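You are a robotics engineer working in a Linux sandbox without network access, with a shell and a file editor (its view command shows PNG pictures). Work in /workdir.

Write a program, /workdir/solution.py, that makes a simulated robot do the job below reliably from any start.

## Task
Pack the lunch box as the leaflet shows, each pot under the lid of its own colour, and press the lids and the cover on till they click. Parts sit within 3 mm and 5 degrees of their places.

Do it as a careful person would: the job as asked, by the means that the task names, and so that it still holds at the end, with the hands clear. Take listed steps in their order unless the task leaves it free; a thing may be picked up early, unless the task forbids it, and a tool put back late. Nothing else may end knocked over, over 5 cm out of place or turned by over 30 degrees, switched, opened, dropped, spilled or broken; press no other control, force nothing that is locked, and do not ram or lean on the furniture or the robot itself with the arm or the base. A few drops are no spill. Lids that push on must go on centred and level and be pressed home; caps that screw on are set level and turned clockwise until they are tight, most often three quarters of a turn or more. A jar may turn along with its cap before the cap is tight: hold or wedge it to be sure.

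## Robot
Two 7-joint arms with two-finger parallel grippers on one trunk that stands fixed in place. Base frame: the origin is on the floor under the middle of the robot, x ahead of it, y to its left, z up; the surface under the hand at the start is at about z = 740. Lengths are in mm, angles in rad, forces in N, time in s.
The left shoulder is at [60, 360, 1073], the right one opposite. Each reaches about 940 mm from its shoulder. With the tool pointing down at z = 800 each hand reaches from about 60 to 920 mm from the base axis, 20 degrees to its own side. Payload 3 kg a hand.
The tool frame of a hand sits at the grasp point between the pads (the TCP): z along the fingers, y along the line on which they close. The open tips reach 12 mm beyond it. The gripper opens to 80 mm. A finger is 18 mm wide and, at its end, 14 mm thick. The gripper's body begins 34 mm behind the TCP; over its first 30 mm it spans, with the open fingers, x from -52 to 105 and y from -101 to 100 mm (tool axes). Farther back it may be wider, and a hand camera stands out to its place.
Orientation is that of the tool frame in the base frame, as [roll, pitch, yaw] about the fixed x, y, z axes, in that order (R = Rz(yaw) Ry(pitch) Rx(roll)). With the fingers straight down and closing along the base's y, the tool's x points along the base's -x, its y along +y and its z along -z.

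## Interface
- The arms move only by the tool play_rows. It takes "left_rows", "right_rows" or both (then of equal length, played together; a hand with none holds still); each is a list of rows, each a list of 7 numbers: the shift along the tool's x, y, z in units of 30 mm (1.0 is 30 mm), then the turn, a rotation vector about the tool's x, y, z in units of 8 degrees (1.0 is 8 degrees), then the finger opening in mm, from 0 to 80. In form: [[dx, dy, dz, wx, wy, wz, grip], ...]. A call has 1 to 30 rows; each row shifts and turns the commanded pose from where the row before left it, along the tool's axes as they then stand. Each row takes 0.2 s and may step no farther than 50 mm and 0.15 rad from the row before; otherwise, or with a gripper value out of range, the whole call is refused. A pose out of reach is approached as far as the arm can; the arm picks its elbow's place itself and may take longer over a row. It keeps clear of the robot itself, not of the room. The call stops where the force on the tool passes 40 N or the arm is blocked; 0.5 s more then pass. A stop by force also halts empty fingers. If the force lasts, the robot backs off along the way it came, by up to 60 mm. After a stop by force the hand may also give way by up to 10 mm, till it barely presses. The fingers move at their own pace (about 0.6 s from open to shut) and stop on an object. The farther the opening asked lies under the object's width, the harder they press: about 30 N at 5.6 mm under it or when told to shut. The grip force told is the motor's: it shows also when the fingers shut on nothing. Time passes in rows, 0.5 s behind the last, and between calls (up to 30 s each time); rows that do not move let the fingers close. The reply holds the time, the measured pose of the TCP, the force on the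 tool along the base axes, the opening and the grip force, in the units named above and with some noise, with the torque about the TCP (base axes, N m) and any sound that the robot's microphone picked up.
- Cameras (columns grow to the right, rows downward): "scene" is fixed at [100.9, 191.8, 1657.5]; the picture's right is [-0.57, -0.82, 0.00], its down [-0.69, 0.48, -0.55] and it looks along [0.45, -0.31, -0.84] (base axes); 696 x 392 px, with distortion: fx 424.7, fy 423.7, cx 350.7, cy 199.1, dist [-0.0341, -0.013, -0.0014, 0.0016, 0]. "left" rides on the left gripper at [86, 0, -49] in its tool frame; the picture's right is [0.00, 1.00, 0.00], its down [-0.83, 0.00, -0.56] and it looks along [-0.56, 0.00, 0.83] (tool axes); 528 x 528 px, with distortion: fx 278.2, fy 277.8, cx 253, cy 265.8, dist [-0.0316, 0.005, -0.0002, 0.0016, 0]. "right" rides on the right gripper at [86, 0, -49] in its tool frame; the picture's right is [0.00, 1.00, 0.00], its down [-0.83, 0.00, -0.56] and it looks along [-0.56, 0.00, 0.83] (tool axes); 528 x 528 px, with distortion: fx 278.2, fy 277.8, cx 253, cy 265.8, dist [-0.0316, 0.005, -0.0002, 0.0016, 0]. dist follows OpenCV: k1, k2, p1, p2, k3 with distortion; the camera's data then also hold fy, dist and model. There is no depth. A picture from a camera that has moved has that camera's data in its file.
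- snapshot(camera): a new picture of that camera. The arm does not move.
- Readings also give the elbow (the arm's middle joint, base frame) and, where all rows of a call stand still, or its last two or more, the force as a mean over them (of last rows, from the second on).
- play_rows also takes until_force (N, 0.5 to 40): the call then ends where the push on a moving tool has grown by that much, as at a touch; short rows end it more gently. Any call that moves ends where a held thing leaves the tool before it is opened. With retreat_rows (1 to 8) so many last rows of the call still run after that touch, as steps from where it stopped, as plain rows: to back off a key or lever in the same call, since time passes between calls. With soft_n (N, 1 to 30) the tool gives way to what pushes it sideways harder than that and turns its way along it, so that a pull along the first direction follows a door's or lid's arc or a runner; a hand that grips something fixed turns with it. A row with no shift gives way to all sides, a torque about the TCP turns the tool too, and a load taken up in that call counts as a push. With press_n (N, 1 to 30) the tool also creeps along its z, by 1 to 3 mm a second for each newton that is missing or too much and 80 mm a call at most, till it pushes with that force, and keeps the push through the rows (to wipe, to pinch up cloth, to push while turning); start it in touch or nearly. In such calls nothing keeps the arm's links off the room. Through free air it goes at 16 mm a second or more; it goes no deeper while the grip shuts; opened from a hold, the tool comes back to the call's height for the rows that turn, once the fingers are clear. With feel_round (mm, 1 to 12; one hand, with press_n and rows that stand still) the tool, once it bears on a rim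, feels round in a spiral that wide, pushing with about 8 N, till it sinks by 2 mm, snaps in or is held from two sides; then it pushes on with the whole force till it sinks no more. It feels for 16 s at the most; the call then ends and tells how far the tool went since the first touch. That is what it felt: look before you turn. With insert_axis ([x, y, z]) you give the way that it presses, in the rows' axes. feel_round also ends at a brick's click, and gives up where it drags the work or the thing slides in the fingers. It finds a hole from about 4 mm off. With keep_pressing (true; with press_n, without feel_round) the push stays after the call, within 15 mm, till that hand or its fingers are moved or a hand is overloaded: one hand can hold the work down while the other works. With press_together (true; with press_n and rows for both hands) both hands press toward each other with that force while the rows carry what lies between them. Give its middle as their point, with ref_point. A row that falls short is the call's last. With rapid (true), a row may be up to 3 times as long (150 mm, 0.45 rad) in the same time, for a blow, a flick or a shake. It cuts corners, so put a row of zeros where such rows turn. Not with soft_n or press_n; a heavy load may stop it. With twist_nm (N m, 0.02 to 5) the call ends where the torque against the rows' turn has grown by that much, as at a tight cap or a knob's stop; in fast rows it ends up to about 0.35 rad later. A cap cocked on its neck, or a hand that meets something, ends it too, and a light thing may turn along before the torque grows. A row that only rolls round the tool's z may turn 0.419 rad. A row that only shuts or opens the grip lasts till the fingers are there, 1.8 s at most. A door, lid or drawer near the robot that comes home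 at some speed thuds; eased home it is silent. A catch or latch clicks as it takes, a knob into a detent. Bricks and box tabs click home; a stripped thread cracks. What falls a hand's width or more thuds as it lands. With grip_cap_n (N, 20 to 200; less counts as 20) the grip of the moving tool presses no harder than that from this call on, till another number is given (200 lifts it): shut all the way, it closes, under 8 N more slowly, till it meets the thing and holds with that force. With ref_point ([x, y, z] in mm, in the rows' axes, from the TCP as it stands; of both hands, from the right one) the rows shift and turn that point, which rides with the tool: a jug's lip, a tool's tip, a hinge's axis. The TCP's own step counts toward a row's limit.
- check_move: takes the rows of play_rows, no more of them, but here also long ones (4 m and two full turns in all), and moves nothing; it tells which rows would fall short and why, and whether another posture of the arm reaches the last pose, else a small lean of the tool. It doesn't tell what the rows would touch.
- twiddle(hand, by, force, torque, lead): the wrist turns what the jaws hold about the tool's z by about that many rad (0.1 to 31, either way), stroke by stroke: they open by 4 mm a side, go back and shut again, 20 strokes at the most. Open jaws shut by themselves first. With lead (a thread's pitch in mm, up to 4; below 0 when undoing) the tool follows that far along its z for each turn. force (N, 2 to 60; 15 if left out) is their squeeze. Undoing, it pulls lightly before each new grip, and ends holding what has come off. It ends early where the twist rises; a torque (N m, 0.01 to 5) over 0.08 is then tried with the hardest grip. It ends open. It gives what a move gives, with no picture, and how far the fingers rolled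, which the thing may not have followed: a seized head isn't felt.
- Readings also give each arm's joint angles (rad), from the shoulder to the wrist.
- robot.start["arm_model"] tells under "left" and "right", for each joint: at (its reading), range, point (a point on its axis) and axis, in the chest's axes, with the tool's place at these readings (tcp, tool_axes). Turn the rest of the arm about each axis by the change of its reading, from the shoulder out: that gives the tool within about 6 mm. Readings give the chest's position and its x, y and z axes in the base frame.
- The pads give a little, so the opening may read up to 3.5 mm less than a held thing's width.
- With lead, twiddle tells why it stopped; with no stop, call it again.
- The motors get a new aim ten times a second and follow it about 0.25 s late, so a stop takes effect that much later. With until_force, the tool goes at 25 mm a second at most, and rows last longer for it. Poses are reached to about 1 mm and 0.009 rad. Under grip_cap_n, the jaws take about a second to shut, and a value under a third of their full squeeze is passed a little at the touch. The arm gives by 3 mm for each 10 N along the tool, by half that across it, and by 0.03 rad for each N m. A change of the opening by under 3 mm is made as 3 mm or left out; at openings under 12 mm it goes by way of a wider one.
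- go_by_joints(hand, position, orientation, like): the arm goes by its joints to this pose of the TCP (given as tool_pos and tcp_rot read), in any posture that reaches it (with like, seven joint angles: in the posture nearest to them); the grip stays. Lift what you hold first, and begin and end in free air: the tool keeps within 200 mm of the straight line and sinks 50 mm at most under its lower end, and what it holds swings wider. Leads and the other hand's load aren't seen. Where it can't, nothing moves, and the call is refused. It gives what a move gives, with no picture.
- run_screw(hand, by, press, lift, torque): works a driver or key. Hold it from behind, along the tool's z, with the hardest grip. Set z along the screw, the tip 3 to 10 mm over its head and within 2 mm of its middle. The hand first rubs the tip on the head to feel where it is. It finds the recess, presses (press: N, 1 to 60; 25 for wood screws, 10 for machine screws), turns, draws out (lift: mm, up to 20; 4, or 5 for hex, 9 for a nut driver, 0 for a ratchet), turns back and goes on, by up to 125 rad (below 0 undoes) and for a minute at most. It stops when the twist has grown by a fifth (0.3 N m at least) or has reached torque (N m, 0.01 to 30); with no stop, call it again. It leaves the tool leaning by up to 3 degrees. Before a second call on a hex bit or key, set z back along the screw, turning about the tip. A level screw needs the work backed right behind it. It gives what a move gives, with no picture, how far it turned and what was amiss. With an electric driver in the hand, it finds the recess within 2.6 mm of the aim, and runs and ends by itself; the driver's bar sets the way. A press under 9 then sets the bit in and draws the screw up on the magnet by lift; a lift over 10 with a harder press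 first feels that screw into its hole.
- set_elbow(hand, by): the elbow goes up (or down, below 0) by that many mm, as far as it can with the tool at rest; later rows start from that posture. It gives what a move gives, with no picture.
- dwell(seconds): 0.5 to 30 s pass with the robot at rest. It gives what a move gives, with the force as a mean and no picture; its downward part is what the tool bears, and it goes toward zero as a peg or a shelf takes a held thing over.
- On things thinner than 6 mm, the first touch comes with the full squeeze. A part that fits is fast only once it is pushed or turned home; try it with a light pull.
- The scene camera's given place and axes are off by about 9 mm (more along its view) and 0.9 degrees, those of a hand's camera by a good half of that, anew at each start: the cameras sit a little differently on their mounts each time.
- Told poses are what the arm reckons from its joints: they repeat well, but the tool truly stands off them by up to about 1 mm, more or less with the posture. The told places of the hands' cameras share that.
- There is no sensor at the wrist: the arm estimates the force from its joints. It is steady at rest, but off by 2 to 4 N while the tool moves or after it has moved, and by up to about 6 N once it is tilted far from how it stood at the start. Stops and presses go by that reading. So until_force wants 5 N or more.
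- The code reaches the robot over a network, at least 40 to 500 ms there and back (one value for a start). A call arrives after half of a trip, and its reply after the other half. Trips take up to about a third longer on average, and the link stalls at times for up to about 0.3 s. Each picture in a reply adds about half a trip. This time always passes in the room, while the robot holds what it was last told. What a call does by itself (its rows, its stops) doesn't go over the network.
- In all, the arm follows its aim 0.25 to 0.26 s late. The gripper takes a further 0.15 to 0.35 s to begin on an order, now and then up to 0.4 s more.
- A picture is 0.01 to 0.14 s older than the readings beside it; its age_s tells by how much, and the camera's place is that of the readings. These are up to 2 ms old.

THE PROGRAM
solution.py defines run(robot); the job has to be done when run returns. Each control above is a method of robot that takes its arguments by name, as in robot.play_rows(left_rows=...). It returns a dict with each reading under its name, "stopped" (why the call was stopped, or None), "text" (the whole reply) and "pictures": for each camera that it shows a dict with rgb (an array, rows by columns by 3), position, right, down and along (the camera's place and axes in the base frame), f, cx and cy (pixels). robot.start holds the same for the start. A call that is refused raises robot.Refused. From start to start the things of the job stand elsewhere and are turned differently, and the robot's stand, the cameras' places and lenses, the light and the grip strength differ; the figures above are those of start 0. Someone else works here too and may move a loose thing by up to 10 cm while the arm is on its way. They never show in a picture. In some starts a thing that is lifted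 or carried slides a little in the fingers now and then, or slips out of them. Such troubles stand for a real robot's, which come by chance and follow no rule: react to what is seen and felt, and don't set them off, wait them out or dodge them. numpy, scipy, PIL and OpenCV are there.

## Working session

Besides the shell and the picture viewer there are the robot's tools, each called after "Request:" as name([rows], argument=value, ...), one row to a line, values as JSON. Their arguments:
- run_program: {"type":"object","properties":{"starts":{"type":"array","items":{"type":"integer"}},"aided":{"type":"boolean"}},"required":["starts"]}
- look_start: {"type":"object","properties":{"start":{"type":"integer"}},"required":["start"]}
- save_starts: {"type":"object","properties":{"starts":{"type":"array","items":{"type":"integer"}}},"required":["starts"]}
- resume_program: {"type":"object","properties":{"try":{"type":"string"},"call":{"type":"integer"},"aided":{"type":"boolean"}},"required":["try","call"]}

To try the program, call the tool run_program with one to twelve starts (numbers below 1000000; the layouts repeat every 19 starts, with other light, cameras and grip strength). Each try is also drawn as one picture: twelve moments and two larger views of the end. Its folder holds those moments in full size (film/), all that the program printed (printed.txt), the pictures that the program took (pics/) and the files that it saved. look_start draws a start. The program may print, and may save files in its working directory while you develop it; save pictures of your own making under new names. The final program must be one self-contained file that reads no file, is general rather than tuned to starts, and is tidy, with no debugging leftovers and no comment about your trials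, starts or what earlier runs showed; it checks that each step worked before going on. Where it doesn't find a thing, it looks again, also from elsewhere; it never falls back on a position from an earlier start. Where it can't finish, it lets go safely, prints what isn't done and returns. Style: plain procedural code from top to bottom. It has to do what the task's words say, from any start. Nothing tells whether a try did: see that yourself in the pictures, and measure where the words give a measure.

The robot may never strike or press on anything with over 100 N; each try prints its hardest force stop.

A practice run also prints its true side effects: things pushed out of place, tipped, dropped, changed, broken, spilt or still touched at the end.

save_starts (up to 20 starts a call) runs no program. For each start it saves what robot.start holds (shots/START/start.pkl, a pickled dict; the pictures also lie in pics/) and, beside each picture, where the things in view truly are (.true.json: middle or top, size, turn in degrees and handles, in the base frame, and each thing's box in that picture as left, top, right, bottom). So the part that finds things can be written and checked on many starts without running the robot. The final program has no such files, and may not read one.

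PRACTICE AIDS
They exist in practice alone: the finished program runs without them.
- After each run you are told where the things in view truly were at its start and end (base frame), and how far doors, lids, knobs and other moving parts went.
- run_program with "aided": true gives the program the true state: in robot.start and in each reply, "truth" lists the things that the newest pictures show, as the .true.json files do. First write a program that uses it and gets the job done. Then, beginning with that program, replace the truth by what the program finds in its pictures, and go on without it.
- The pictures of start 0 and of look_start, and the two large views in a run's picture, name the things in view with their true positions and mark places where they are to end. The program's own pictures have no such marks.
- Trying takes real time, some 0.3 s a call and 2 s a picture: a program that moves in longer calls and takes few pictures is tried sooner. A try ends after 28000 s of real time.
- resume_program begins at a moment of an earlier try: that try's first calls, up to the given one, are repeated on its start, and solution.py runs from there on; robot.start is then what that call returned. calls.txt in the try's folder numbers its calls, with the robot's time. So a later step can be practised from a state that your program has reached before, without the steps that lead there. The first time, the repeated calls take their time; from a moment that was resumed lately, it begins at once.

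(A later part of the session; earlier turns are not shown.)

```bash
cd /workdir && cat src/3_vision.py
```

```text
# ---------------------------------------------------------------- pictures

def snapshot(hand):
    view = make_view(hand, W.robot.snapshot(camera=hand)["pictures"][hand], opening(hand))
    W.reading_offset[hand] += 0.5 * (measured(hand)[:3, 3] - view.tool[:3, 3])
    return view


def make_view(hand, picture, width):
    told = np.eye(4)
    u, _, v = np.linalg.svd(np.column_stack([picture["right"], picture["down"], picture["along"]]))
    told[:3, :3], told[:3, 3] = u @ v, picture["position"]
    lens = np.array([[picture["f"], 0, picture["cx"]], [0, picture.get("fy", picture["f"]), picture["cy"]], [0, 0, 1]])
    return SimpleNamespace(hand=hand, told=told, lens=lens, dist=np.array(picture.get("dist", [0.0] * 5), float),
                           rgb=picture["rgb"], tool=told @ inverse(NOMINAL_MOUNT), opening=width)


NOMINAL_MOUNT = frame(*CAMERA, 90, 0, -34.2)


def camera(view, mount=None):
    return view.told @ (W.mount[view.hand] if mount is None else mount)


def project(view, points, mount=None):
    """Pixels of points; those that are not ahead of the camera land far outside the picture."""
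    q = apply(inverse(camera(view, mount)), points)
    depth = np.maximum(q[..., 2], 0.6 * np.hypot(q[..., 0], q[..., 1]) + 1e-6)
    x, y = q[..., 0] / depth, q[..., 1] / depth
    k1, k2, p1, p2, k3 = view.dist
    r = x * x + y * y
    g = 1 + r * (k1 + r * (k2 + r * k3))
    return np.stack([view.lens[0, 0] * (x * g + 2 * p1 * x * y + p2 * (r + 2 * x * x)) + view.lens[0, 2],
                     view.lens[1, 1] * (y * g + p1 * (r + 2 * y * y) + 2 * p2 * x * y) + view.lens[1, 2]], -1)


def on_plane(view, pixels, z):
    flat = cv2.undistortPoints(np.array(pixels, float).reshape(-1, 1, 2), view.lens, view.dist)[:, 0]
    eye = camera(view)
    rays = np.column_stack([flat, np.ones(len(flat))]) @ eye[:3, :3].T
    return eye[:3, 3] + rays * ((z - eye[2, 3]) / np.minimum(rays[:, 2], -0.05))[:, None]


def square(size):
    return np.ones((size, size), np.uint8)


def band(x, low, high, soft):
    return np.clip(np.minimum(x - low, high - x) / soft + 0.5, 0, 1)


HUES = {"teal": (155, 31, 20, 0.1), "ice": (194, 18, 12, 0.12), "blue": (232, 26, 8, 0.22), "green": (102, 32, 16, 0.4),
        "red": (0, 17, 8, 0.4), "yellow": (46, 13, 4, 0.63), "orange": (20, 10, 4, 0.66)}   # hue, spread, blur, paleness


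def likeness(view, rgb, colour):
    """How well pixels match a colour, from 0 to 1: one answer for each way in which that colour may show."""
    balanced = rgb.astype(np.float32) * W.balance[view.hand] / 255
    h, s, v = np.moveaxis(cv2.cvtColor(balanced, cv2.COLOR_RGB2HSV), -1, 0)
    pale = band(s, -1, 0.32, 0.1)
    if colour in ("white", "table"):
        wood = band(h, 24, 46, 2) * band(s, 0.36, 0.66, 0.02)
        mat = band(h, 60, 94, 6) * band(s, 0.17, 0.36, 0.04)
        return [pale * (1 - mat) * band(v, 0.4, 9, 0.1) if colour == "white" else np.maximum(wood, mat) * (v > 0.15)]
    usual, spread, soft, faint = HUES[colour]
    hue = band(wrap(h - usual), -spread, spread, soft)
    if colour == "yellow":                                           # in glare it pales, but towards lemon
        s = s + 0.012 * (h - 44)
    pure = hue * band(s, faint, 9, 0.1)
    if colour in ("yellow", "orange"):
        return [match * band(v, 0.14, 9, 0.06) for match in (pure, hue * band(s, faint - 0.12, 9, 0.1))]
    return [pure, np.maximum(hue, pale)] if colour in ("ice", "blue") else [pure]   # the wood's glow turns blue grey


def white_balance(views):
    """Gains that give the table's wood its usual hue."""
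    pixels = np.concatenate([view.rgb[:330:4, ::4].reshape(-1, 3) for view in views]).astype(np.float32)
    h, s, _ = cv2.cvtColor(pixels[None] / 255, cv2.COLOR_RGB2HSV)[0].T
    wood = pixels[(h > 20) & (h < 50) & (s > 0.28) & (s < 0.65)]
    return np.array([1.225, 1.0, 0.662], np.float32) / np.median(wood / wood[:, 1:2], axis=0)


def sample(image, pixels):
    pixels = pixels.astype(np.float32)
    return cv2.remap(image, pixels[..., 0], pixels[..., 1], cv2.INTER_LINEAR)


def in_picture(view, pixels):
    rows, columns = view.rgb.shape[:2]
    return (pixels > 5).all(-1) & (pixels[..., 0] < columns - 6) & (pixels[..., 1] < rows - 50)


# ---------------------------------------------------------------- fitting the outlines of things

def fingers(width, margin=1.5):
    """The fingers as solids in the tool frame."""
    solids = []
    for side in (1, -1):
        sections = ((TIP + margin, 0, 14), (-6, 0, 14), (-36, 0, 28))
        for pair in (sections[:2], sections[1:]):
            solids.append(solid([(x * (10 + margin), side * (width / 2 + y), z) for z, inner, outer in pair
                                 for x in (-1, 1) for y in (inner - margin, outer + margin)]))
    return solids


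def crosses(eye, points, T, shape, far):
    """Whether the sight line to each point meets a convex solid before the share `far` of its length."""
    back = inverse(T)
    eye = apply(back, eye)
    start = shape.faces[:, :3] @ eye + shape.faces[:, 3]
    slope = (apply(back, points) - eye) @ shape.faces[:, :3].T
    t = -start / np.where(abs(slope) < 1e-9, 1e-9, slope)
    enter = np.where(slope < 0, t, 0).max(1)
    return enter < np.minimum(np.where(slope >= 0, t, np.inf).min(1), far)


def hidden(view, points, ignore=()):
    """Whether points lie behind the fingers or behind other things."""
    eye = camera(view)[:3, 3]
    screens = [(view.tool, shape) for shape in fingers(view.opening)]
    for name, T in W.things.items():
        if name not in ignore:
            screens += [(T, shape) for shape in KIT[name].body]
    if W.held and W.held.hand == view.hand and W.held.name not in ignore:
        screens += [(view.tool @ W.held.pose, shape) for shape in KIT[W.held.name].body]
    return np.any([crosses(eye, points, T, shape, 0.99) for T, shape in screens], axis=0)


def outline(view, name, T, spacing=3.0):
    """Points on the visible outline of a thing, in its own frame, and the way the outline runs there."""
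    eye = camera(view)
    shapes = KIT[name].outline
    alike = [(W.things[other], shape) for other in W.packed for shape in KIT[other].outline
             if other != name and KIT[other].colour == KIT[name].colour]
    points, runs = [np.zeros((0, 3))], [np.zeros((0, 3))]
    for shape in shapes:
        q = apply(inverse(eye) @ T, shape.points)
        if q[:, 2].min() < 10:
            continue
        flat = view.lens[0, 0] * q[:, :2] / q[:, 2:]
        a = cv2.convexHull(flat.astype(np.float32), returnPoints=False)[:, 0]
        b = np.roll(a, -1)
        ends = np.concatenate([[0], np.cumsum(np.linalg.norm(flat[b] - flat[a], axis=1))])
        along = np.arange(spacing / 2, min(ends[-1], 6000), spacing)
        k = np.searchsorted(ends, along) - 1
        t = (along - ends[k]) / (ends[k + 1] - ends[k])
        t = t * q[a[k], 2] / (t * q[a[k], 2] + (1 - t) * q[b[k], 2])
        run = shape.points[b[k]] - shape.points[a[k]]
        p = shape.points[a[k]] + run * t[:, None]
        keep = in_picture(view, project(view, apply(T, p)))
        if name in W.packed and name.endswith("pot"):                # its foot is lost in the dark of the box
            keep &= p[:, 2] > 30
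        if KIT[name].rest and tilt(T) < 5:                           # and so is a divider's, there or in the rack
            keep &= apply(T, p)[:, 2] > TABLE + 16
        for pose, other in [(T, other) for other in shapes if other is not shape] + alike:
            keep &= ~crosses(eye[:3, 3], apply(T, p), pose, other, np.inf)
        points.append(p[keep])
        runs.append((run / np.linalg.norm(run, axis=1)[:, None])[keep])
    points, runs = np.concatenate(points), np.concatenate(runs)
    keep = ~hidden(view, apply(T, points), ignore=(name, name.replace("lid", "pot")))
    return points[keep], runs[keep]


def find_edges(view, name, T, reach):
    """Search across the expected outline for the place where the thing's colour ends."""
    points, runs = outline(view, name, T)
    edges = SimpleNamespace(view=view, expected=len(points), points=points, pixels=np.zeros((0, 2)),
                            normals=np.zeros((0, 2)))
    if not len(points):
        return edges
    pixels = project(view, apply(T, points))
    tangents = project(view, apply(T, points + 0.01 * runs)) - pixels
    tangents /= np.linalg.norm(tangents, axis=1)[:, None] + 1e-12
    normals = np.column_stack([tangents[:, 1], -tangents[:, 0]])
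    offsets = np.arange(-reach - 4, reach + 4.1, 0.5)
    image = view.rgb.astype(np.float32)
    profile = np.mean([sample(image, (pixels + k * tangents)[:, None] + normals[:, None] * offsets[:, None])
                       for k in (-1, 0, 1)], axis=0)
    drop = np.max([np.maximum(match[:, :-10], match[:, 3:-7]) - np.minimum(match[:, 10:], match[:, 7:-3])
                   for match in likeness(view, profile, KIT[name].colour)], axis=0)
    drop = np.pad(drop, ((0, 0), (5, 5)))
    slope = np.pad(np.linalg.norm(profile[:, 2:] - profile[:, :-2], axis=2), ((0, 0), (1, 1)))
    peak = (slope >= np.roll(slope, 1, 1)) & (slope > np.roll(slope, -1, 1)) & (abs(offsets) <= reach)
    merit = peak * (drop > 0.4) * (slope > 5) * drop * np.sqrt(slope) * np.exp(-0.5 * (offsets / reach) ** 2)
    found = merit.max(1) > 0
    best = merit.argmax(1)[found]
    before, top, after = (slope[found][np.arange(len(best)), best + k] for k in (-1, 0, 1))
    offset = offsets[best] + 0.25 * (before - after) / np.minimum(before - 2 * top + after, -1e-6)
    edges.points, edges.normals = points[found], normals[found]
    edges.pixels = pixels[found] + normals[found] * offset[:, None]
    return edges


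def misfit(edges, T, mount=None):
    return ((project(edges.view, apply(T, edges.points), mount) - edges.pixels) * edges.normals).sum(1)


def support(views, name, T, within=1.5):
    """The share of the expected outline that the pictures show, and the number of points expected."""
    shown = expected = 0
    for view in views:
        limit = within * max(1.0, 140 / np.linalg.norm(middle(name, T) - camera(view)[:3, 3]))
        edges = find_edges(view, name, T, limit + 1)
        shown, expected = shown + (abs(misfit(edges, T)) < limit).sum(), expected + edges.expected
    return shown / max(expected, 1), expected


def belief(views, name, T, within=2.0):
    """How well the pictures bear out a pose; a few points count for less than many."""
    share, expected = support(views, name, T, within)
    return share * expected / (expected + 60)


SLIDING, FLOATING = ("x", "y", "yaw"), ("x", "y", "z", "yaw", "pitch", "roll")


def fit(views, name, T, reaches=(12, 6, 3, 2), free=SLIDING):
    """Move a pose, in the ways that are free, till the thing's outline lies on the edges in the pictures."""
    free = [way for way in free if way != "yaw" or KIT[name].period or tilt(T) > 5]
    for reach in reaches:
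        found, pivot = [find_edges(view, name, T, reach) for view in views], frame(*middle(name, T))
        if sum(len(edges.points) for edges in found) < 12:
            break

        def moved(x):
            return pivot @ frame(**dict(zip(free, x))) @ inverse(pivot) @ T

        def errors(x):
            pose = moved(x)
            return np.concatenate([misfit(edges, pose) + x[-1] for edges in found] + [0.1 * x[:-1], 4 * x[-1:]])

        T = moved(least_squares(errors, np.zeros(len(free) + 1), loss="cauchy", f_scale=reach / 4, xtol=1e-3,
                                ftol=1e-4).x)
    return T


# ---------------------------------------------------------------- finding things

def paint(image, spots, value):
    cv2.fillConvexPoly(image, cv2.convexHull(np.round(spots).astype(np.int32)), float(value))


def patches(view, name):
    """The borders of the patches of a thing's colour, with and without other things of that colour."""
    known, borders = np.zeros(view.rgb.shape[:2], np.uint8), {}
    for other, T in W.things.items():
        if other != name and KIT[other].colour == KIT[name].colour:
            paint(known, project(view, apply(T, KIT[other].corners)), 1)
    for match in likeness(view, view.rgb, KIT[name].colour):
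        for mask in (match > 0.5, (match > 0.5) & (cv2.dilate(known, square(5)) == 0)):
            mask = cv2.morphologyEx(mask.astype(np.uint8), cv2.MORPH_CLOSE, square(5))
            for border in cv2.findContours(mask, cv2.RETR_LIST, cv2.CHAIN_APPROX_SIMPLE)[0]:
                if cv2.arcLength(border, True) > 50:
                    borders[tuple(np.array(cv2.boundingRect(border)) // 3)] = border[:, 0].astype(float)
    return list(borders.values())


def footprint(view, border, level):
    """The middle, length, width and turn of a patch that lies at some height."""
    (x, y), (a, b), yaw = cv2.minAreaRect(on_plane(view, border, level)[:, :2].astype(np.float32))
    return (x, y, a, b, yaw) if a > b else (x, y, b, a, yaw + 90)


def extent(name):
    return np.ptp(np.concatenate([shape.points for shape in KIT[name].outline]), axis=0)


def guesses(view, name):
    """Rough upright poses from the patches that have about the thing's size."""
    (length, width, height), z = extent(name), TABLE + KIT[name].rest
    for border in patches(view, name):
        x, y, a, b, yaw = footprint(view, border, middle(name, frame(z=z))[2])
        if 0.7 * length < a < 1.15 * length + 1.5 * height and 0.6 * width < b < 1.15 * width + 1.5 * height:
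            for flip in ((0, 180) if name == "spoon" else (0,)):
                yield frame(x, y, z, yaw + flip)


def detect(views, name):
    """The pose of a thing upright on the table that the pictures bear out best, or None."""
    found, period = [], KIT[name].period or 1
    for view in views:
        for T in guesses(view, name):
            if not any(gap(T, old) < 5 and abs(wrap(heading(T) - heading(old), period)) < 5 for old in found):
                T = fit([view], name, T, (12, 6, 3))
                if support([view], name, T)[0] > 0.45:
                    found.append(fit(views, name, T, (5, 3)))
    best = max(found, key=lambda T: belief(views, name, T), default=None)
    return best if found and belief(views, name, best) > 0.36 else None


# ---------------------------------------------------------------- finding things that have fallen

COMPASS = np.array([(np.cos(a), np.sin(a)) for a in np.radians(range(0, 360, 30))]).T


def sightings(views, name):
    """Sets of patches, one to a picture, whose sight lines meet, each with the point where they do."""
    size, found = np.linalg.norm(extent(name)), {}
    borders = [[border for border in patches(view, name)
                if 0.4 * size < footprint(view, border, TABLE + 25)[2] < 1.5 * size] for view in views]
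    showing = [(view, seen, np.array([(border.min(0) + border.max(0)) / 2 for border in seen]))
               for view, seen in zip(views, borders) if seen]
    for view, _, centres in showing:
        for centre in centres:
            line = np.concatenate([on_plane(view, centre, TABLE + z) for z in range(0, 100, 4)])
            misses = [np.linalg.norm(project(other, line)[:, None] - others, axis=2) for other, _, others in showing]
            k = np.argmin(sum(np.minimum(miss.min(1), 25) for miss in misses))
            picks = tuple((i, miss[k].argmin()) for i, miss in enumerate(misses) if miss[k].min() < 25)
            if len(picks) > 1:
                found[picks] = line[k], [(showing[i][0], showing[i][1][j]) for i, j in picks]
    return sorted(found.values(), key=lambda sighting: -len(sighting[1]))[:10]


def fallen_guesses(views, name):
    """Rough poses, any way up, in which the thing would fill its patches."""
    points, centred = np.concatenate([shape.points for shape in KIT[name].outline]), frame(*-middle(name, np.eye(4)))
    for point, patch_set in sightings(views, name):
        def errors(x, turn):
            placed = apply(frame(*(point + x[:3]), *x[3:]) @ turn, points)
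            return np.concatenate([(project(view, placed) @ COMPASS).max(0) - (border @ COMPASS).max(0)
                                   for view, border in patch_set] + [0.02 * x])

        for roll in (0,) if name in ("cover", "spoon") else (0, 45, 90, -45):
            turn = min((frame(yaw=yaw, roll=roll) @ centred for yaw in range(0, 360, 15)),
                       key=lambda turn: abs(errors(np.zeros(6), turn)).sum())
            x = least_squares(errors, np.zeros(6), args=(turn,), loss="soft_l1", max_nfev=25).x
            yield abs(errors(x, turn)).mean(), frame(*(point + x[:3]), *x[3:]) @ turn


def settled(views, name, T):
    """The pose made square where it nearly is, and laid on the table where it nearly lies on it."""
    axis = max((sign * T[:3, k] for k in range(3) for sign in (1, -1)), key=lambda axis: axis[2])
    if axis[2] > np.cos(np.radians(4)):
        level = swung(T, axis, UP)
        T = shifted(level, *(middle(name, T) - middle(name, level)))
    return fit(views, name, on_table(name, T), (4, 2)) if lowest(name, T) < TABLE + 2.5 else T


def locate(views, name, hints=()):
    """The pose of a thing that may lie anyhow, or None; standing as usual has the benefit of the doubt."""
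    rough = [T for _, T in sorted(fallen_guesses(views, name), key=lambda guess: guess[0])[:8]]
    fitted = [fit(views, name, T, (10, 5, 3, 2), FLOATING) for T in (*hints, *rough)]
    rated = [(belief(views, name, T), T) for T in fitted if TABLE - 8 < lowest(name, T) < TABLE + 80]
    rating, best = max(rated, key=lambda entry: entry[0], default=(0.0, None))
    upright = detect(views, name)
    if upright is not None and belief(views, name, upright) > rating - 0.08:
        return upright
    return settled(views, name, best) if rating > 0.36 else None


def mark_contrasts(views, name, T):
    """How much the brightness varies along each of a thing's marks that a picture would show."""
    contrasts = []
    for view in views:
        grey = cv2.GaussianBlur(view.rgb.astype(np.float32).mean(2), (3, 3), 0)
        for line, facing in KIT[name].marks:
            points = apply(T, line)
            sight, pixels = camera(view)[:3, 3] - points[0], project(view, points)
            if (T[:3, :3] @ facing @ sight > 0.5 * np.linalg.norm(sight) and in_picture(view, pixels).all()
                    and not hidden(view, points, ignore=(name,)).any()):
                shades = sample(grey, pixels[None])
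                contrasts.append(np.ptp(shades) / (shades.max() + 10))
    return np.array(contrasts)


def right_way_up(views, name, T):
    """Of the two poses with the same outline, the one whose marks the pictures show."""
    poses = sorted((T, T @ frame(z=2 * middle(name, np.eye(4))[2], roll=180)), key=tilt)
    return max(poses, key=lambda pose: (np.minimum(mark_contrasts(views, name, pose), 0.3) - 0.15).sum())


# ---------------------------------------------------------------- calibrating the hand cameras

def find_box(views):
    """The box as the best single picture shows it; a free height takes up the camera's error."""
    poses = [(view, fit([view], "box", T, (14, 8, 4, 2), FLOATING)) for view in views for T in guesses(view, "box")]
    rating, T = max(((belief([view], "box", T), T) for view, T in poses), key=lambda entry: entry[0], default=(0, None))
    return frame(*T[:2, 3], TABLE, heading(T)) if rating > 0.45 else None


def box_way_round(views, T):
    """Of the two ways the box may lie, the one that has its partition where the pictures show it."""
    def contrast(pose):
        total = 0.0
        for view in views:
            lines = np.array([[(PARTITION + dx, y, RIM) for y in range(-50, 51, 5)] for dx in (-3.5, 0, 3.5)])
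            pixels = project(view, apply(pose, lines))
            if in_picture(view, pixels).all():
                before, top, after = np.median(sample(view.rgb, pixels)[..., 1], axis=1)
                total += abs(top - before) + abs(top - after)
        return total
    return max((T, T @ frame(yaw=180)), key=contrast)


def fit_mount(hand, found, T, scale, turning):
    """Fit the camera's seat on the hand, its shift alone or its turn too, together with the box's pose."""
    def changed(x):
        return W.mount[hand] @ frame(*x[:3], *(turning * x[3:6])), T @ frame(x[6], x[7], turning * x[8], x[9])

    def errors(x):
        mount, pose = changed(x)
        return np.concatenate([misfit(edges, pose, mount) + x[10] for edges in found]
                              + [0.1 * x[:3], x[3:6], 4 * x[8:9], 4 * x[10:]])

    x = least_squares(errors, np.zeros(11), loss="soft_l1", f_scale=scale, xtol=1e-4, ftol=1e-5).x
    W.mount[hand], pose = changed(x)
    return pose


def calibrate(hand, far, close, box):
    """Calibrate a hand camera on the box; tells whether the close views agree.

    The last word on the camera's place goes to the views with the fingers straight down, as they are at work.
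    """
    W.mount[hand] = np.eye(4)
    loose = [find_edges(view, "box", fit([view], "box", box, (26, 14, 6), FLOATING), 4) for view in close]
    box = fit_mount(hand, loose, box, 2.0, turning=True)
    for reach in (8, 4, 2, 2):
        box = fit_mount(hand, [find_edges(view, "box", box, reach) for view in far + close], box, reach / 6, True)
    box = at_height(box, TABLE)
    for reach in (3, 2):
        found = [find_edges(view, "box", box, reach) for view in close if slant(view.tool) < 5]
        box = fit_mount(hand, found, box, reach / 6, turning=False)
    W.things["box"] = box
    return all(support([view], "box", box, 2.5)[0] > 0.6 for view in close)
```

```bash
cd /workdir && cat src/6_planning.py && cat src/7_handling.py
```

```text
# ---------------------------------------------------------------- choosing how to take hold

def grasp_pose(name, side=0.0, lean=0.0):
    """The tool's pose in the frame of the thing it holds; leaning fingers hold with their lower corners."""
    grip = KIT[name].hold
    return hand_pose(grip.x, 0, grip.tips + abs(lean) / 20, side, lean) @ frame(x=np.clip(lean / 3, -6, 6), z=-TIP)


def stances(name, T, boxed):
    """The poses in which a thing is the same; in the box, round ones are held across their cell's diagonal."""
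    period = KIT[name].period
    if period or not boxed:
        return [T @ frame(yaw=turn) for turn in np.arange(0, 360, period or 15)]
    return [frame(*T[:3, 3], heading(W.things["box"]) + turn) for turn in (45, 135, 225, 315)]


def seat_of(name):
    return W.things["box"] @ KIT[name].seat


def in_box(T):
    x, y, _ = apply(inverse(W.things["box"]), T[:3, 3])
    return abs(x) < KIT["box"].size[0] / 2 and abs(y) < KIT["box"].size[1] / 2


def best_pose(hand, poses, grasp, width, maps):
    """Of some poses of a thing, the one that the hand works at most easily, with its cost."""
    costs = [awkwardness(hand, T @ grasp, width, maps) for T in poses]
    return min(costs), poses[int(np.argmin(costs))]


def best_way(name, source, places=None, leans=(0,)):
    """The hand and grasp that take a thing most easily to its seat, or to one of some places on the table."""
    maps, width, boxed, ways = room_maps(name), KIT[name].hold.width, in_box(source), []
    sources, goals = stances(name, source, boxed), places or stances(name, seat_of(name), True)
    for hand in HANDS:
        for side in (0, 180) if KIT[name].period == 360 else (0,):
            for lean in leans:
                grasp = grasp_pose(name, side, lean)
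                taking, start = best_pose(hand, sources, grasp, 0 if boxed else width + 12, maps)
                putting, goal = best_pose(hand, goals, grasp, width + 8 if places else 0, maps)
                ways.append(SimpleNamespace(kind="ferry" if places else "pack", cost=taking + putting + (hand == "left"),
                                            hand=hand, grasp=grasp, start=start, goal=goal))
    return min(ways, key=lambda way: way.cost)


def free_places(name):
    """Poses on bare table between the arms, nearest to the middle first."""
    room = CELL * cv2.distanceTransform((height_map(ignore=(name,)) == 0).astype(np.uint8), cv2.DIST_L2, 5)
    spots = GRID[::4, ::4][(room > np.hypot(*KIT[name].size[:2]) / 2 + 20)[::4, ::4]]
    spots = spots[spots[:, 0] > 400]
    nearest = np.argsort(np.linalg.norm(spots - (520, -80), axis=1))[:6]
    return [frame(x, y, TABLE, yaw) for x, y in spots[nearest] for yaw in range(0, 360, 30)]


def best_drag(name):
    """The easiest way to draw a lid nearer with the edge of a shut finger on its top."""
    maps, source, ways = room_maps(name), W.things[name], []
    radius = KIT[name].size[0] / 2
    rim = np.concatenate([frame(yaw=turn)[None, :3, 0] * radius for turn in range(0, 360, 20)])
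    for course in range(120, 241, 20):
        pull = frame(yaw=course)[:3, 0]
        track = np.concatenate([source[:3, 3] + rim + length * pull for length in range(10, 81, 10)])
        blocked = 100 * (headroom(maps[0], track).min() < 0) + abs(course - 180) / 10
        for hand in HANDS:
            for roll in (-28, -18, 18, 28):
                edge = hand_pose(0, 0, KIT[name].size[2], 0) @ frame(roll=roll) @ frame(y=np.sign(roll) * -14, z=-TIP)
                for start in stances(name, source, False):
                    grasp = inverse(start) @ frame(*10 * pull) @ start @ edge
                    cost = awkwardness(hand, start @ grasp, 0, maps)
                    if cost < 200:
                        goal = frame(*80 * pull) @ start
                        cost += blocked + awkwardness(hand, goal @ grasp, 0, maps)
                    ways.append(SimpleNamespace(kind="drag", cost=cost, hand=hand, grasp=grasp, start=start,
                                                goal=frame(*80 * pull) @ start))
    return min(ways, key=lambda way: way.cost)


def choose_way(name):
    """Straight into the box if one hand can do that with ease, else first to a place where it can."""
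    way = best_way(name, W.things[name])
    if way.cost > 25 and not KIT[name].rest:
        ferry = best_way(name, W.things[name], free_places(name), (0, 12, -12, 24, -24, 34, -31))
        ferry.cost += 15 + best_way(name, ferry.goal).cost
        way = min(way, ferry, key=lambda way: way.cost)
    if way.cost > 90 and name.endswith("lid") and not in_box(W.things[name]):
        drag = best_drag(name)
        drag.cost += 50
        way = min(way, drag, key=lambda way: way.cost)
    if not np.isfinite(way.cost):
        raise Trouble(f"the {name} is out of reach")
    return way
# ---------------------------------------------------------------- taking and putting

NUDGES = ((0, 0, 0), (0, 0, 0), (1, 0, 0), (-1, 0, 0), (0, 1, 0), (0, -1, 0), (0, 0, 0.7), (0, 0, -0.7),
          (1, 1, 0), (-1, -1, 0), (1, -1, 0), (-1, 1, 0))            # x, y and yaw, in units of a thing's play


def depth(name):
    """How far the fingers reach down past a thing's top."""
    return KIT[name].size[2] - KIT[name].hold.tips


def approach(name, way, width):
    """Hover over a thing and look at it; tells whether it is where it was thought to be."""
    take_turn(way.hand)
    W.things[name], W.grip[way.hand] = way.start, width
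    if not travel(way.hand, shifted(way.start @ way.grasp, dz=depth(name) + 28)):
        W.failed.append(way.start @ way.grasp)
        rise(way.hand, 50)
        return False
    if spot(snapshot(way.hand), name):
        return True
    search(way.hand, name)
    return False


def take(name, way):
    """Shut the fingers on a thing; tells whether they have it."""
    hand, grip = way.hand, KIT[name].hold
    width = grip.width + (grip.slack if in_box(way.start) else 12)
    if not approach(name, way, width):
        return False
    goal = W.things[name] @ way.grasp
    if line_up(hand, shifted(goal, dz=depth(name) + 4), 0.4 if KIT[name].rest else 1.0) and lower(hand, goal[2, 3]):
        set_grip(hand, 0)
        if abs(opening(hand) + 0.7 - grip.width) < 2.5:
            pose = inverse(measured(hand)) @ W.things.pop(name)
            W.held = SimpleNamespace(name=name, hand=hand, pose=pose)
            return True
        set_grip(hand, width)
    W.failed.append(goal)
    rise(hand, 50)
    return False


def drag(name, way):
    """Bear lightly on a lid and draw it along the table."""
    hand = way.hand
    if approach(name, way, 0.0):
        touch = W.things[name] @ way.grasp
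        if not (move(hand, shifted(touch, dz=8), step=8, until_force=8) and not lower(hand, touch[2, 3] - 5, step=1.0)):
            W.failed.append(touch)
        else:
            move(hand, shifted(W.aim[hand], dz=-1.5))
            before = measured(hand)
            move(hand, shifted(W.aim[hand], *(way.goal - way.start)[:2, 3]), step=4, until_force=14)
            W.things[name] = shifted(W.things[name], *(measured(hand) - before)[:2, 3])
        rise(hand, 40)


def let_go():
    """Open the fingers a little and draw them up past the thing."""
    name, hand = W.held.name, W.held.hand
    T = measured(hand) @ W.held.pose
    W.things[name], W.held = frame(*T[:3, 3], heading(T)), None
    set_grip(hand, KIT[name].hold.width + KIT[name].hold.slack)
    rise(hand, depth(name) + 14, step=4)


def still_held(view):
    """Correct the pose of the held thing from a picture; tells whether it is still in the hand."""
    name, hand = W.held.name, W.held.hand
    if opening(hand) < KIT[name].hold.width - 3:
        W.things[name], W.held = at_height(view.tool @ W.held.pose, TABLE), None
        return False
    T = fit([view], name, view.tool @ W.held.pose, (8, 4, 2, 2))
    W.held.pose = inverse(view.tool) @ T
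    return True


def put_down(pose):
    """Set the held thing down outside the box."""
    name, hand = W.held.name, W.held.hand
    travel(hand, shifted(pose, dz=20) @ inverse(W.held.pose))
    if still_held(snapshot(hand)):
        goal = pose @ inverse(W.held.pose)
        line_up(hand, shifted(goal, dz=12), 0.4 if KIT[name].rest else 3, W.held.pose)
        lower(hand, goal[2, 3] - 2, step=1.5)
        let_go()
        W.things[name] = at_height(W.things[name], pose[2, 3])


def insert(name, way):
    """Set the held thing into its seat; tells whether it went all the way down."""
    hand, fit_in = way.hand, KIT[name].fit
    turn = frame(yaw=heading(way.goal) - heading(seat_of(name)))
    for nudge in NUDGES[:6] if name == "cover" else NUDGES:
        hover = frame(*W.things["box"][:2, 3], TABLE + 72, heading(seat_of(name) @ turn))
        travel(hand, drawn_in(hand, hover @ inverse(W.held.pose)))
        view = snapshot(hand)
        if not still_held(view):
            return False
        if name != "cover" and not spot(view, "box"):
            search(hand, "box")
            continue
        seat = seat_of(name) @ turn
        if name.endswith("lid"):
            seat[:2, 3] = W.things[name.replace("lid", "pot")][:2, 3]
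        x, y, yaw = fit_in.play * np.array(nudge)
        high, entry, stop = (at_height(seat @ frame(x, y, 0, yaw), TABLE + z) @ inverse(W.held.pose)
                             for z in (64, fit_in.entry, fit_in.stop))
        move(hand, high)
        if line_up(hand, shifted(entry, dz=2.5), 0.38 * fit_in.play, W.held.pose):
            lower(hand, stop[2, 3] - 1, step=1.0)
        dev(name, "short by", round(measured(hand)[2, 3] - stop[2, 3], 1))
        if measured(hand)[2, 3] < stop[2, 3] + 2.5:
            return True
        move(hand, high, step=6)
    return False


def centre(name):
    """Lift the held thing a little within the box and set it down again right on its place."""
    hand, now = W.held.hand, measured(W.held.hand) @ W.held.pose
    seat = min(stances(name, seat_of(name), True), key=lambda T: abs(wrap(heading(T) - heading(now))))
    goal = at_height(seat, now[2, 3]) @ inverse(W.held.pose)
    rise(hand, 3)
    line_up(hand, shifted(goal, dz=3), 0.5, W.held.pose, above=4)
    lower(hand, goal[2, 3] - 0.5, step=1.0)


def press(hand, forces):
    """Push straight down, harder each time, till the click is heard."""
    for force in forces:
        lower(hand, measured(hand)[2, 3] - 28, force, step=1.0)
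        dev("pressed to", round(measured(hand)[2, 3] - TIP - TABLE, 1), force, W.snapped)
        if W.snapped:
            return


def fasten(name):
    """Press the held lid or cover home and let it go; tells whether it clicked."""
    hand = W.held.hand
    press(hand, (26,))
    if W.snapped and name != "cover":                                # a hard push drags the pot aside
        centre(name)
    let_go()
    if not W.snapped:
        top = W.things[name] @ frame(z=KIT[name].size[2] + 10)
        move(hand, hand_pose(*top[:3, 3], heading(W.aim[hand])) @ frame(z=-TIP))
        set_grip(hand, 0)
        press(hand, (26, 36))
        rise(hand, 15)
    return W.snapped


# ---------------------------------------------------------------- the job

def look_at_box(hand):
    """A picture of the whole box from above, with its pose brought up to date."""
    take_turn(hand)
    for _ in range(3):
        W.grip[hand] = 80.0
        travel(hand, drawn_in(hand, hand_pose(*W.things["box"][:2, 3], TABLE + 105, heading(W.aim[hand]))))
        view = snapshot(hand)
        if spot(view, "box"):
            return view
        search(hand, "box")
    raise Trouble("the box was lost from sight")


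def out_of_place(view, name):
    """How far a packed thing is from its seat in a picture, in mm or degrees; None if it does not show there."""
    T = fit([view], name, W.things[name], (8, 4, 2, 2))
    share, expected = support([view], name, T)
    error = inverse(seat_of(name)) @ T
    dev("PLACED", name, error[:2, 3], "%.2f/%d" % (share, expected))
    if share < 0.4 or expected < 20:
        return None
    if not name.endswith("pot") or gap(T, W.things[name]) > 2.5:
        W.things[name] = T
    turn = wrap(heading(error), KIT[name].period) if KIT[name].period else 0.0
    return max(np.linalg.norm(error[:2, 3]), abs(turn) * 0.6)


def tidy(hand, names):
    """Look at packed things and centre those that are off their places."""
    for _ in range(2 + len(names)):
        view = look_at_box(hand)
        errors = {name: out_of_place(view, name) or 0.0 for name in names}
        name = max(errors, key=errors.get)
        if errors[name] < (3.5 if name.endswith("pot") else 1.8) or KIT[name].rest:
            return
        way = best_way(name, W.things[name])
        if take(name, way):
            centre(name)
            let_go()
            note_packed(name)
        hand = way.hand


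def note_packed(name):
    W.things[name] = at_height(W.things[name], seat_of(name)[2, 3])
    if name.endswith("lid"):
        W.things[name.replace("lid", "pot")] = at_height(W.things[name], TABLE + FLOOR)
    if name not in W.packed:
        W.packed.append(name)


def pack(name):
    """Bring one thing to its seat, with a fresh look and a fresh plan after each mishap."""
    W.failed = []
    for _ in range(10):
        if name not in W.things:
            search("right", name)
        way = choose_way(name)
        if name == "cover":
            tidy(way.hand, [colour + " lid" for colour in COLOURS] + ["spoon"])
        if way.kind == "drag":
            drag(name, way)
            continue
        if not take(name, way):
            continue
        rise(way.hand, 24, step=4)
        W.snapped = False
        if way.kind == "ferry" or not insert(name, way):
            if W.held:
                put_down(way.goal if way.kind == "ferry" else way.start)
            continue
        if not name.endswith(("lid", "cover")):
            let_go()
        elif not fasten(name):
            continue
        note_packed(name)
        if name != "cover":
            tidy(way.hand, [name])
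        return
    raise Trouble(f"the {name} could not be packed")


def run(robot):
    W.robot, W.reply, W.held, W.packed, W.failed, W.snapped = robot, robot.start, None, [], [], False
    W.reading_offset = {hand: np.zeros(3) for hand in HANDS}
    W.aim = {hand: measured(hand) for hand in HANDS}
    W.grip = {hand: 80.0 for hand in HANDS}
    W.mount = {hand: np.eye(4) for hand in HANDS}
    try:
        get_bearings()
        for name in STEPS:
            pack(name)
    except Trouble as trouble:
        print("Not done:", trouble)
    for hand in HANDS:
        park(hand)
```

```bash
cd /workdir && cat dev_tail.py && cat off.py && cat rep.sh exp.sh exp_head.py sh.py ik.py && cat t18.py && ls runs
```

```text
# ================================================================ development logging
import pickle, sys, time, copy, traceback
np.set_printoptions(precision=2, suppress=True, linewidth=200)
DEV = open('dev.txt', 'w')
def dev(*a): print(*a, file=DEV, flush=True)
LOG = []; TRUTH = {}; STATES = {}
TN = {'box': 'lunch box', 'cover': 'lunch box cover', 'spoon': 'picnic spoon'}
def state():
    return copy.deepcopy({k: v for k, v in vars(W).items() if k not in ('robot', 'reply', 'clutter')})
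def tpose(name):
    t = TRUTH.get(TN.get(name, name))
    if t is None: return None
    return frame(*t['centre'][:2], t['centre'][2], t['yaw'] + (90 if name in ('ice pack', 'spoon') else 0))
def xyt(T): return np.r_[T[:3, 3], heading(T)]
def callers():
    return '>'.join(reversed([f.name for f in traceback.extract_stack()[-8:-2][::-1] if f.name not in ('play', 'run', '_run', 'snapshot', '<module>', '<genexpr>', 'wrapped', '<dictcomp>', '_run_module_as_main', '_run_code', 'main')][:3]))
class Spy:
    def __init__(s, robot): s.r = robot; s.n = 0; s.start = robot.start
    def play_rows(s, **k):
        r = s.r.play_rows(**k); s.n += 1; h = 'left' if 'left_rows' in k else 'right'
        extra = [l[:110] for l in r['text'].split('\n') if not l.startswith(('left', 'right', 't:', 'chest', 'truth'))]
        dev(f"  [{s.n}] {callers()} {h[0]} n={len(k[h+'_rows'])} pos {np.array(r[h+'_tool_pos'])} F {np.array(r[h+'_force'])} w {r[h+'_gripper_width']} {r[h+'_gripper_force']}", *extra)
        STATES[s.n] = state()
        return r
    def snapshot(s, **k):
        r = s.r.snapshot(**k); s.n += 1; h = k['camera']
        for t in r.get('truth') or []: TRUTH[t['name']] = t
        LOG.append(dict(hand=h, n=s.n, tag=callers(), picture=r['pictures'][h], tool=measured(h), width=opening(h), truth=r.get('truth'), state=state()))
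        dev(f"  [{s.n}] PIC {len(LOG)-1} {callers()}")
        return r
_spot, _approach, _check, _run, _bear = spot, approach, still_held, run, get_bearings
def spot(view, name):
    old = W.things[name]; ok = _spot(view, name); T = W.things[name]; t = tpose(name)
    dev('SPOT', name, ok, '%.2f/%d' % support([view], name, T), 'change', xyt(inverse(old) @ T), 'err', None if t is None else np.r_[(T - t)[:2, 3], wrap(heading(T) - heading(t), KIT[name].period or 1e-9)])
    return ok
def still_held(view):
    old = W.held.pose; r = _check(view)
    if W.held: dev('HOLD', W.held.name, xyt(inverse(old) @ W.held.pose), '%.2f/%d' % support([view], W.held.name, view.tool @ W.held.pose), 'true', None if tpose(W.held.name) is None else np.r_[(tpose(W.held.name) - view.tool @ W.held.pose @ frame(z=KIT[W.held.name].size[2] / 2))[:3, 3].round(1), TRUTH[TN.get(W.held.name, W.held.name)].get('tilt', 0)])
    else: dev('LOST')
    return r
def approach(name, way, width):
    dev('TAKE', name, way.hand, way.kind, 'cost %.0f slant %.0f' % (way.cost, slant(way.grasp)), xyt(way.start).round(), xyt(way.goal).round())
    return _approach(name, way, width)
def final_truth():
    box = tpose('box')
    if box is None: return
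    box = at_height(box, TABLE); out = []
    if abs(wrap(heading(box) - heading(W.things['box']))) < 1.5: box[:3, :3] = W.things['box'][:3, :3]
    for n in STEPS:
        t = tpose(n)
        if t is None: out.append(n + ' ?'); continue
        e = inverse(box @ KIT[n].seat) @ t; e[2, 3] -= KIT[n].size[2] / 2
        out.append('%s %.1f/%.0f%s' % (n[0] + n.split()[-1][0], np.hypot(*e[:2, 3]), e[2, 3], '/%.0f' % wrap(heading(e), KIT[n].period) if KIT[n].period else ''))
    dev('FINAL', ' '.join(out))
def run(robot):
    try:
        _run(Spy(robot))
        if TRUTH:
            move('right', drawn_in('right', hand_pose(*W.things['box'][:2, 3], HIGH, 0, 20))); snapshot('right'); final_truth(); park('right')
    except Exception:
        dev(traceback.format_exc()); raise
    finally:
        pickle.dump(LOG, open('log.pkl', 'wb')); pickle.dump((STATES, getattr(W, 'clutter', None)), open('states.pkl', 'wb'))
import sys,pickle,glob,time
src=''.join(open(f).read() for f in sorted(glob.glob('src/[0-9]_*.py')))
exec(compile(src,'main','exec'))
from mont import mont,up
np.set_printoptions(precision=2,suppress=True,linewidth=220)
TN={'box':'lunch box','cover':'lunch box cover','spoon':'picnic spoon'}
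def load(d):
    L=pickle.load(open(d+'/log.pkl','rb')); V=[]; TR={}
    for e in L:
        v=make_view(e['hand'],e['picture'],e['width']); v.read=e['tool']; v.tag=e['tag']; v.e=e; V.append(v)
        for t in e['truth'] or []: TR.setdefault(t['name'],t)
    W.things={}; W.packed=[]; W.held=None; W.mount={h:np.eye(4) for h in HANDS}; W.balance={h:white_balance([v for v in V if v.hand==h and v.tag=='survey']) for h in HANDS}
    return V,TR
def terr(name,T,TR):
    t=TR[TN.get(name,name)]; yaw=t['yaw']+(90 if name in('ice pack','spoon') else 0)
    return np.r_[T[:2,3]-t['centre'][:2],wrap(heading(T)-yaw,KIT[name].period) if KIT[name].period else 0]
def show(v,items,k=1,reach=3,crop=False):
    im=up(v.rgb[:,:,::-1].copy(),k) if k!=1 else v.rgb[:,:,::-1].copy(); al=[]
    for name,T in items:
        p=project(v,apply(T,outline(v,name,T,2)[0])); al.append(p); e=find_edges(v,name,T,reach)
        for q in (p+.5)*k: im[int(q[1]),int(q[0])]=(255,0,255)
        if k>1:
            for q in (e.pixels+.5)*k: cv2.circle(im,(int(q[0]),int(q[1])),1,(0,255,255),-1)
    if crop:
        al=np.concatenate(al); a=np.clip(al.min(0)-15,0,527)*k; b=np.clip(al.max(0)+15,0,527)*k; im=im[int(a[1]):int(b[1]),int(a[0]):int(b[0])]
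    return im
def entries(d):
    L=pickle.load(open(d+'/log.pkl','rb'))
    for e in L: e['view']=make_view(e['hand'],e['picture'],e['width'])
    return L
def use(e):
    import copy
    vars(W).update(copy.deepcopy(e['state'])); return e['view']
def xyt(T): return np.r_[T[:3, 3], heading(T)]
#!/bin/sh
# compact report of a run
grep -vE '^  \[' $1/dev.txt | tr -s ' ' | sed 's/ err None//; s/ -\?0\. / /; s/change //' | cut -c1-110
#!/bin/sh
cd /workdir; cat dev_tail.py exp_head.py $1 > /tmp/tail.py; ./mk.sh /tmp/tail.py
import glob
def resume(robot, d, n):
    W.robot = Spy(robot); W.robot.n = n
    try:
        S, W.clutter = pickle.load(open(f'/workdir/runs/{d}/states.pkl', 'rb')); vars(W).update(S[n])
    except FileNotFoundError:
        vars(W).update([e for e in pickle.load(open(f'/workdir/runs/{d}/log.pkl', 'rb')) if e["n"] <= n + 6][-1]['state'])
        W.clutter = pickle.load(open(glob.glob(f'/workdir/runs/{d}/state_*.pkl')[0], 'rb'))[1]
    W.reply = robot.start
def run(robot):
    try: experiment(robot)
    finally:
        pickle.dump(LOG, open('log.pkl', 'wb')); pickle.dump((STATES, W.clutter), open('states.pkl', 'wb'))
def err6(goal, T):
    E = inverse(goal) @ T
    return np.r_[E[:3, 3], np.degrees(Rotation.from_matrix(E[:3, :3]).as_rotvec())]
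from off import *
d=sys.argv[1]; L=entries(d); k=float(sys.argv[2]); ims=[]
for a in sys.argv[4:]:
    i,*names=a.split(':'); i=int(i); v=use(L[i]); items=[]
    S=L[min(i+1,len(L)-1)]['state']
    for n in names:
        n=n.replace('_',' ')
        T=v.tool@W.held.pose if W.held and W.held.name==n else W.things[n]
        items.append((n,fit([v],n,T)))
    im=show(v,items,k,crop=bool(names)) if names else up(v.rgb[:,:,::-1].copy(),k)
    im=im.copy(); cv2.putText(im,str(i),(4,16),0,0.5,(255,255,255),1); ims.append(im)
mont(ims,int(sys.argv[3]),'view/a.png')
from off import *
A=pickle.load(open('runs/019_start3/arm.pkl','rb'))
for m in A.values():
    if isinstance(m,dict) and 'at' in m: m['joints']=[dict(at=a,range=r,point=p,axis=np.array(x)/np.linalg.norm(x)) for a,r,p,x in zip(m['at'],m['range'],m['point'],m['axis'])]
CH=np.array([0,0,1072.9])
def fk(hand,q):
    m=A[hand]; T=np.eye(4); pts=[]
    for j,a in zip(m['joints'],q):
        R=np.eye(4); R[:3,:3]=Rotation.from_rotvec(np.array(j['axis'])*(a-j['at'])).as_matrix(); p=np.array(j['point']); R[:3,3]=p-R[:3,:3]@p
        pts.append(apply(T,p)+CH); T=T@R
    E=np.eye(4); E[:3,:3]=np.array(m['tool_axes']).T; E[:3,3]=m['tcp']
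    return shifted(T@E,*CH),pts
def ik(hand,T,q0,w=0.02):
    lo,hi=np.array([j['range'] for j in A[hand]['joints']]).T
    def f(q):
        E=inverse(T)@fk(hand,q)[0]
        return np.r_[E[:3,3],200*Rotation.from_matrix(E[:3,:3]).as_rotvec(),w*(q-q0),2*q[2]]
    r=least_squares(f,q0); return r.x,np.linalg.norm(r.fun[:6])
if __name__=='__main__':
    print(A['right']['range'][4:])
    for lean in (30,45,-30):
      for yaw in ((180,165,150,135) if lean>0 else (0,-15,-30,-45)):
        q=np.array([j['at'] for j in A['left']['joints']]); P=hand_pose(651,211,1020,0)
        G=hand_pose(890,185,757,yaw,lean)
        seq=[hand_pose(651+239*t,211-26*t,1020-263*t,(yaw-360 if yaw>90 else yaw)*t,lean*t) for t in np.linspace(0,1,10)]
        for T in seq: q,e=ik('left',T,q)
        print(lean,yaw,q.round(2),round(e,1),'stretch %.0f turn %.0f'%(stretch('left',G),wrist_turn('left',G)))
from off import *
for d in sys.argv[1:]:
    L=entries(d); V=[e['view'] for e in L]
    use(L[0]); views=V[:9]; W.things={}; W.mount={h:np.eye(4) for h in HANDS}
    W.balance = {hand: white_balance([view for view in views if view.hand == hand]) for hand in HANDS}
    print(d,W.balance)
    R=[v for v in views if v.hand=='right']
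    for v in R:
        for T in guesses(v,'box'):
            T2=fit([v],'box',T,(12,6,3)); T3=fit(R,'box',T2,(5,3))
            print(xyt(T),xyt(T2),support([v],'box',T2),support(R,'box',T3,4))
    box=detect(R,'box',4); print(box is not None and xyt(box))
    if box is not None:
        W.things['box']=box
        close={'right':V[9:15],'left':V[15:21]}
        for h in HANDS:
            print(h,calibrate(h,[v for v in views if v.hand==h],close[h],box),[support([v],'box',W.things['box'],2.5) for v in close[h]])
002_start8
003_start8
004_start8
005_start8
006_start8
007_start0
007_start18
007_start2
008_start8
009_start8
010_start8
011_start8
012_start8
013_start8
014_start8
015_start8
016_start8
017_start8
018_start0
018_start1
018_start2
018_start3
019_start3
020_start20
020_start22
020_start23
020_start24
020_start26
020_start28
020_start29
020_start30
020_start31
020_start32
020_start33
020_start37
```

View /workdir/start0/pics/000_scene.png

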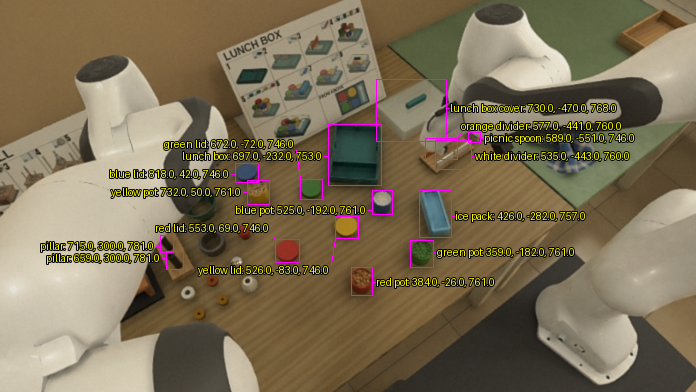

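```bash
cd /workdir && cat runs/020_*/dev.txt | grep PLACED | python3 -c "
import sys,re,collections
D=collections.defaultdict(list)
for l in sys.stdin:
    m=re.match(r'PLACED (.*?) \[(.*)\] ([\d.]+)/(\d+)',l); D[m[1]].append((float(m[3]),int(m[4])))
for k,v in D.items(): print(k,len(v),sorted(v)[:6],min(x[1] for x in v))
"; grep -h -B2 -A3 "left the tool" runs/020_*/dev.txt | cut -c1-230; grep -h "short by" runs/020_*/dev.txt | awk '{k=$(NF-3); a[k]=a[k]" "$NF} END{for(k in a) print k, a[k]}'; grep -h "pressed to" runs/020_*/dev.txt | awk '{printf "%s ",$3}'; grep -h "SPOT box" runs/020_*/dev.txt | awk '{print $3,$4}' | sort | head -8
```

```text
white divider 10 [(0.98, 125), (0.99, 119), (0.99, 122), (1.0, 116), (1.0, 120), (1.0, 122)] 116
orange divider 9 [(0.28, 127), (0.3, 127), (0.45, 128), (0.62, 136), (0.73, 127), (0.76, 129)] 121
red pot 9 [(0.69, 62), (0.7, 76), (0.73, 70), (0.77, 73), (0.78, 50), (0.81, 57)] 44
yellow pot 9 [(0.77, 75), (0.83, 54), (0.86, 51), (0.89, 53), (0.89, 55), (0.89, 55)] 51
green pot 9 [(0.54, 112), (0.68, 151), (0.69, 121), (0.85, 47), (0.91, 55), (0.91, 56)] 44
blue pot 9 [(0.69, 70), (0.7, 69), (0.71, 75), (0.9, 72), (0.92, 71), (0.94, 62)] 55
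red lid 24 [(0.8, 60), (0.84, 57), (0.84, 62), (0.85, 53), (0.85, 113), (0.88, 72)] 53
yellow lid 22 [(0.32, 68), (0.38, 71), (0.38, 97), (0.66, 71), (0.74, 112), (0.76, 117)] 68
green lid 22 [(0.51, 116), (0.62, 105), (0.68, 105), (0.69, 104), (0.72, 172), (0.73, 60)] 54
blue lid 26 [(0.83, 71), (0.87, 108), (0.88, 98), (0.89, 99), (0.91, 69), (0.91, 75)] 69
ice pack 13 [(0.87, 104), (0.88, 98), (0.9, 99), (0.93, 99), (0.93, 113), (0.94, 96)] 91
spoon 26 [(0.61, 108), (0.64, 125), (0.69, 110), (0.72, 88), (0.74, 88), (0.74, 100)] 79
  [147] pack>rise>move r n=7 pos [ 502.2 -326.9  797.9] F [ 1.5 -1.1  0.2] w 3.1 38.8
  [148] insert>travel>move r n=3 pos [ 502.1 -326.3  842.2] F [ 0.7  1.3 -1.4] w 3.1 39.2
  [149] insert>travel>move r n=8 pos [ 532.7 -224.9  842.6] F [ 1.4 -0.3 -0.1] w 0.0 30.7 stopped in row 4 (right hand): the held thing left the tool; the commanded pose is now the measured one
  [150] PIC 28 pack>insert
LOST
TAKE orange divider left pack cost 5 slant 0 [ 531. -239.  740.  -98.] [ 583. -149.  744. -106.]
--
  [360] pack>take>set_grip r n=3 pos [801.5 -57.2 754.6] F [-0.3 -2.2 -3. ] w 54.9 35.3
  [361] pack>rise>move r n=7 pos [801.6 -57.2 778.7] F [-2.3 -1.  -2.5] w 54.9 34.7
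  [362] put_down>travel>move r n=3 pos [801.3 -56.9 814. ] F [ 0.7 -1.2 -1.5] w 44.7 0.1 stopped in row 3 (right hand): the held thing left the tool; the commanded pose is now the measured one
  [363] PIC 50 pack>put_down
LOST
TAKE yellow lid right ferry cost 30 slant 12 [801. -59. 740.  20.] [486. -58. 740.  90.]
--
  [518] pack>rise>move r n=7 pos [ 553.7 -525.9  782.5] F [ 0.1 -0.2 -1.8] w 11.2 35.5
  [519] insert>travel>move r n=3 pos [ 554.1 -526.8  830.4] F [ 0.3 -0.9 -2.1] w 11.2 34.7
  [520] insert>travel>move r n=13 pos [ 647.3 -290.   829.7] F [ 0.  -0.1 -2.2] w 0.0 26.4 stopped in row 9 (right hand): the held thing left the tool; the commanded pose is now the measured one
  [521] PIC 66 pack>insert
LOST
TAKE spoon right ferry cost 52 slant 12 [ 648. -289.  740.   73.] [486. -58. 740.  90.]
divider  0.0 0.0 2.7 23.2 23.8 2.3 -0.2 14.1 -0.1 -0.1 -0.3 -0.5 0.1 -0.1 0.1 -0.3 -0.1 -0.1 0.1 0.1 -0.4 0.0 20.9 21.1 21.3 0.0
lid  -1.0 -1.6 -0.8 -1.1 -0.2 -1.3 -0.9 -0.6 -1.2 3.0 -1.0 -1.8 -1.6 -0.5 3.2 -0.6 -0.7 -0.8 4.0 4.1 3.9 -0.0 -0.2 -1.0 -1.1 4.3 4.4 4.6 -0.7 -0.2 -1.6 3.9 4.3 3.4 0.3 5.2 5.3 4.9 5.8 5.6 -0.9 -1.3 -1.1 -0.9 -1.5 -1.7 -1.3 -1.0 -1.7 -1.2 -1.1 -1.4
pack  -1.3 -1.6 -0.9 -1.0 -0.7 -1.0 -1.3 -1.1 -2.1
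pot  0.2 -0.1 -0.4 0.2 -0.1 -0.2 -0.0 0.1 0.2 -0.4 -0.1 -0.1 -0.0 -0.3 -0.3 -0.1 -0.1 -0.1 0.2 -0.1 -0.6 0.8 -0.6 0.3 0.0 0.0 -0.3 0.1 0.1 0.1 -0.0 0.1 0.1 -0.1 -0.1 -0.2
spoon  1.0 0.5 0.8 0.2 0.8 2.0 0.7 0.8 0.6
cover  -1.8 -0.8 -1.0 -0.9 -0.1 -1.0 -0.7 -1.2 -0.7
37.6 37.5 37.5 38.7 61.4 37.8 37.0 38.9 37.5 61.7 36.0 37.4 39.2 37.3 62.4 38.3 38.4 38.3 36.1 62.0 39.1 38.1 37.3 37.7 62.0 39.4 39.5 38.7 41.1 62.3 37.3 37.4 37.7 37.5 62.4 38.3 37.7 38.3 38.9 62.0 39.1 39.1 38.3 37.3 62.0 True 0.75/209
True 0.79/206
True 0.80/205
True 0.80/205
True 0.80/211
True 0.81/207
True 0.82/196
True 0.84/199
```

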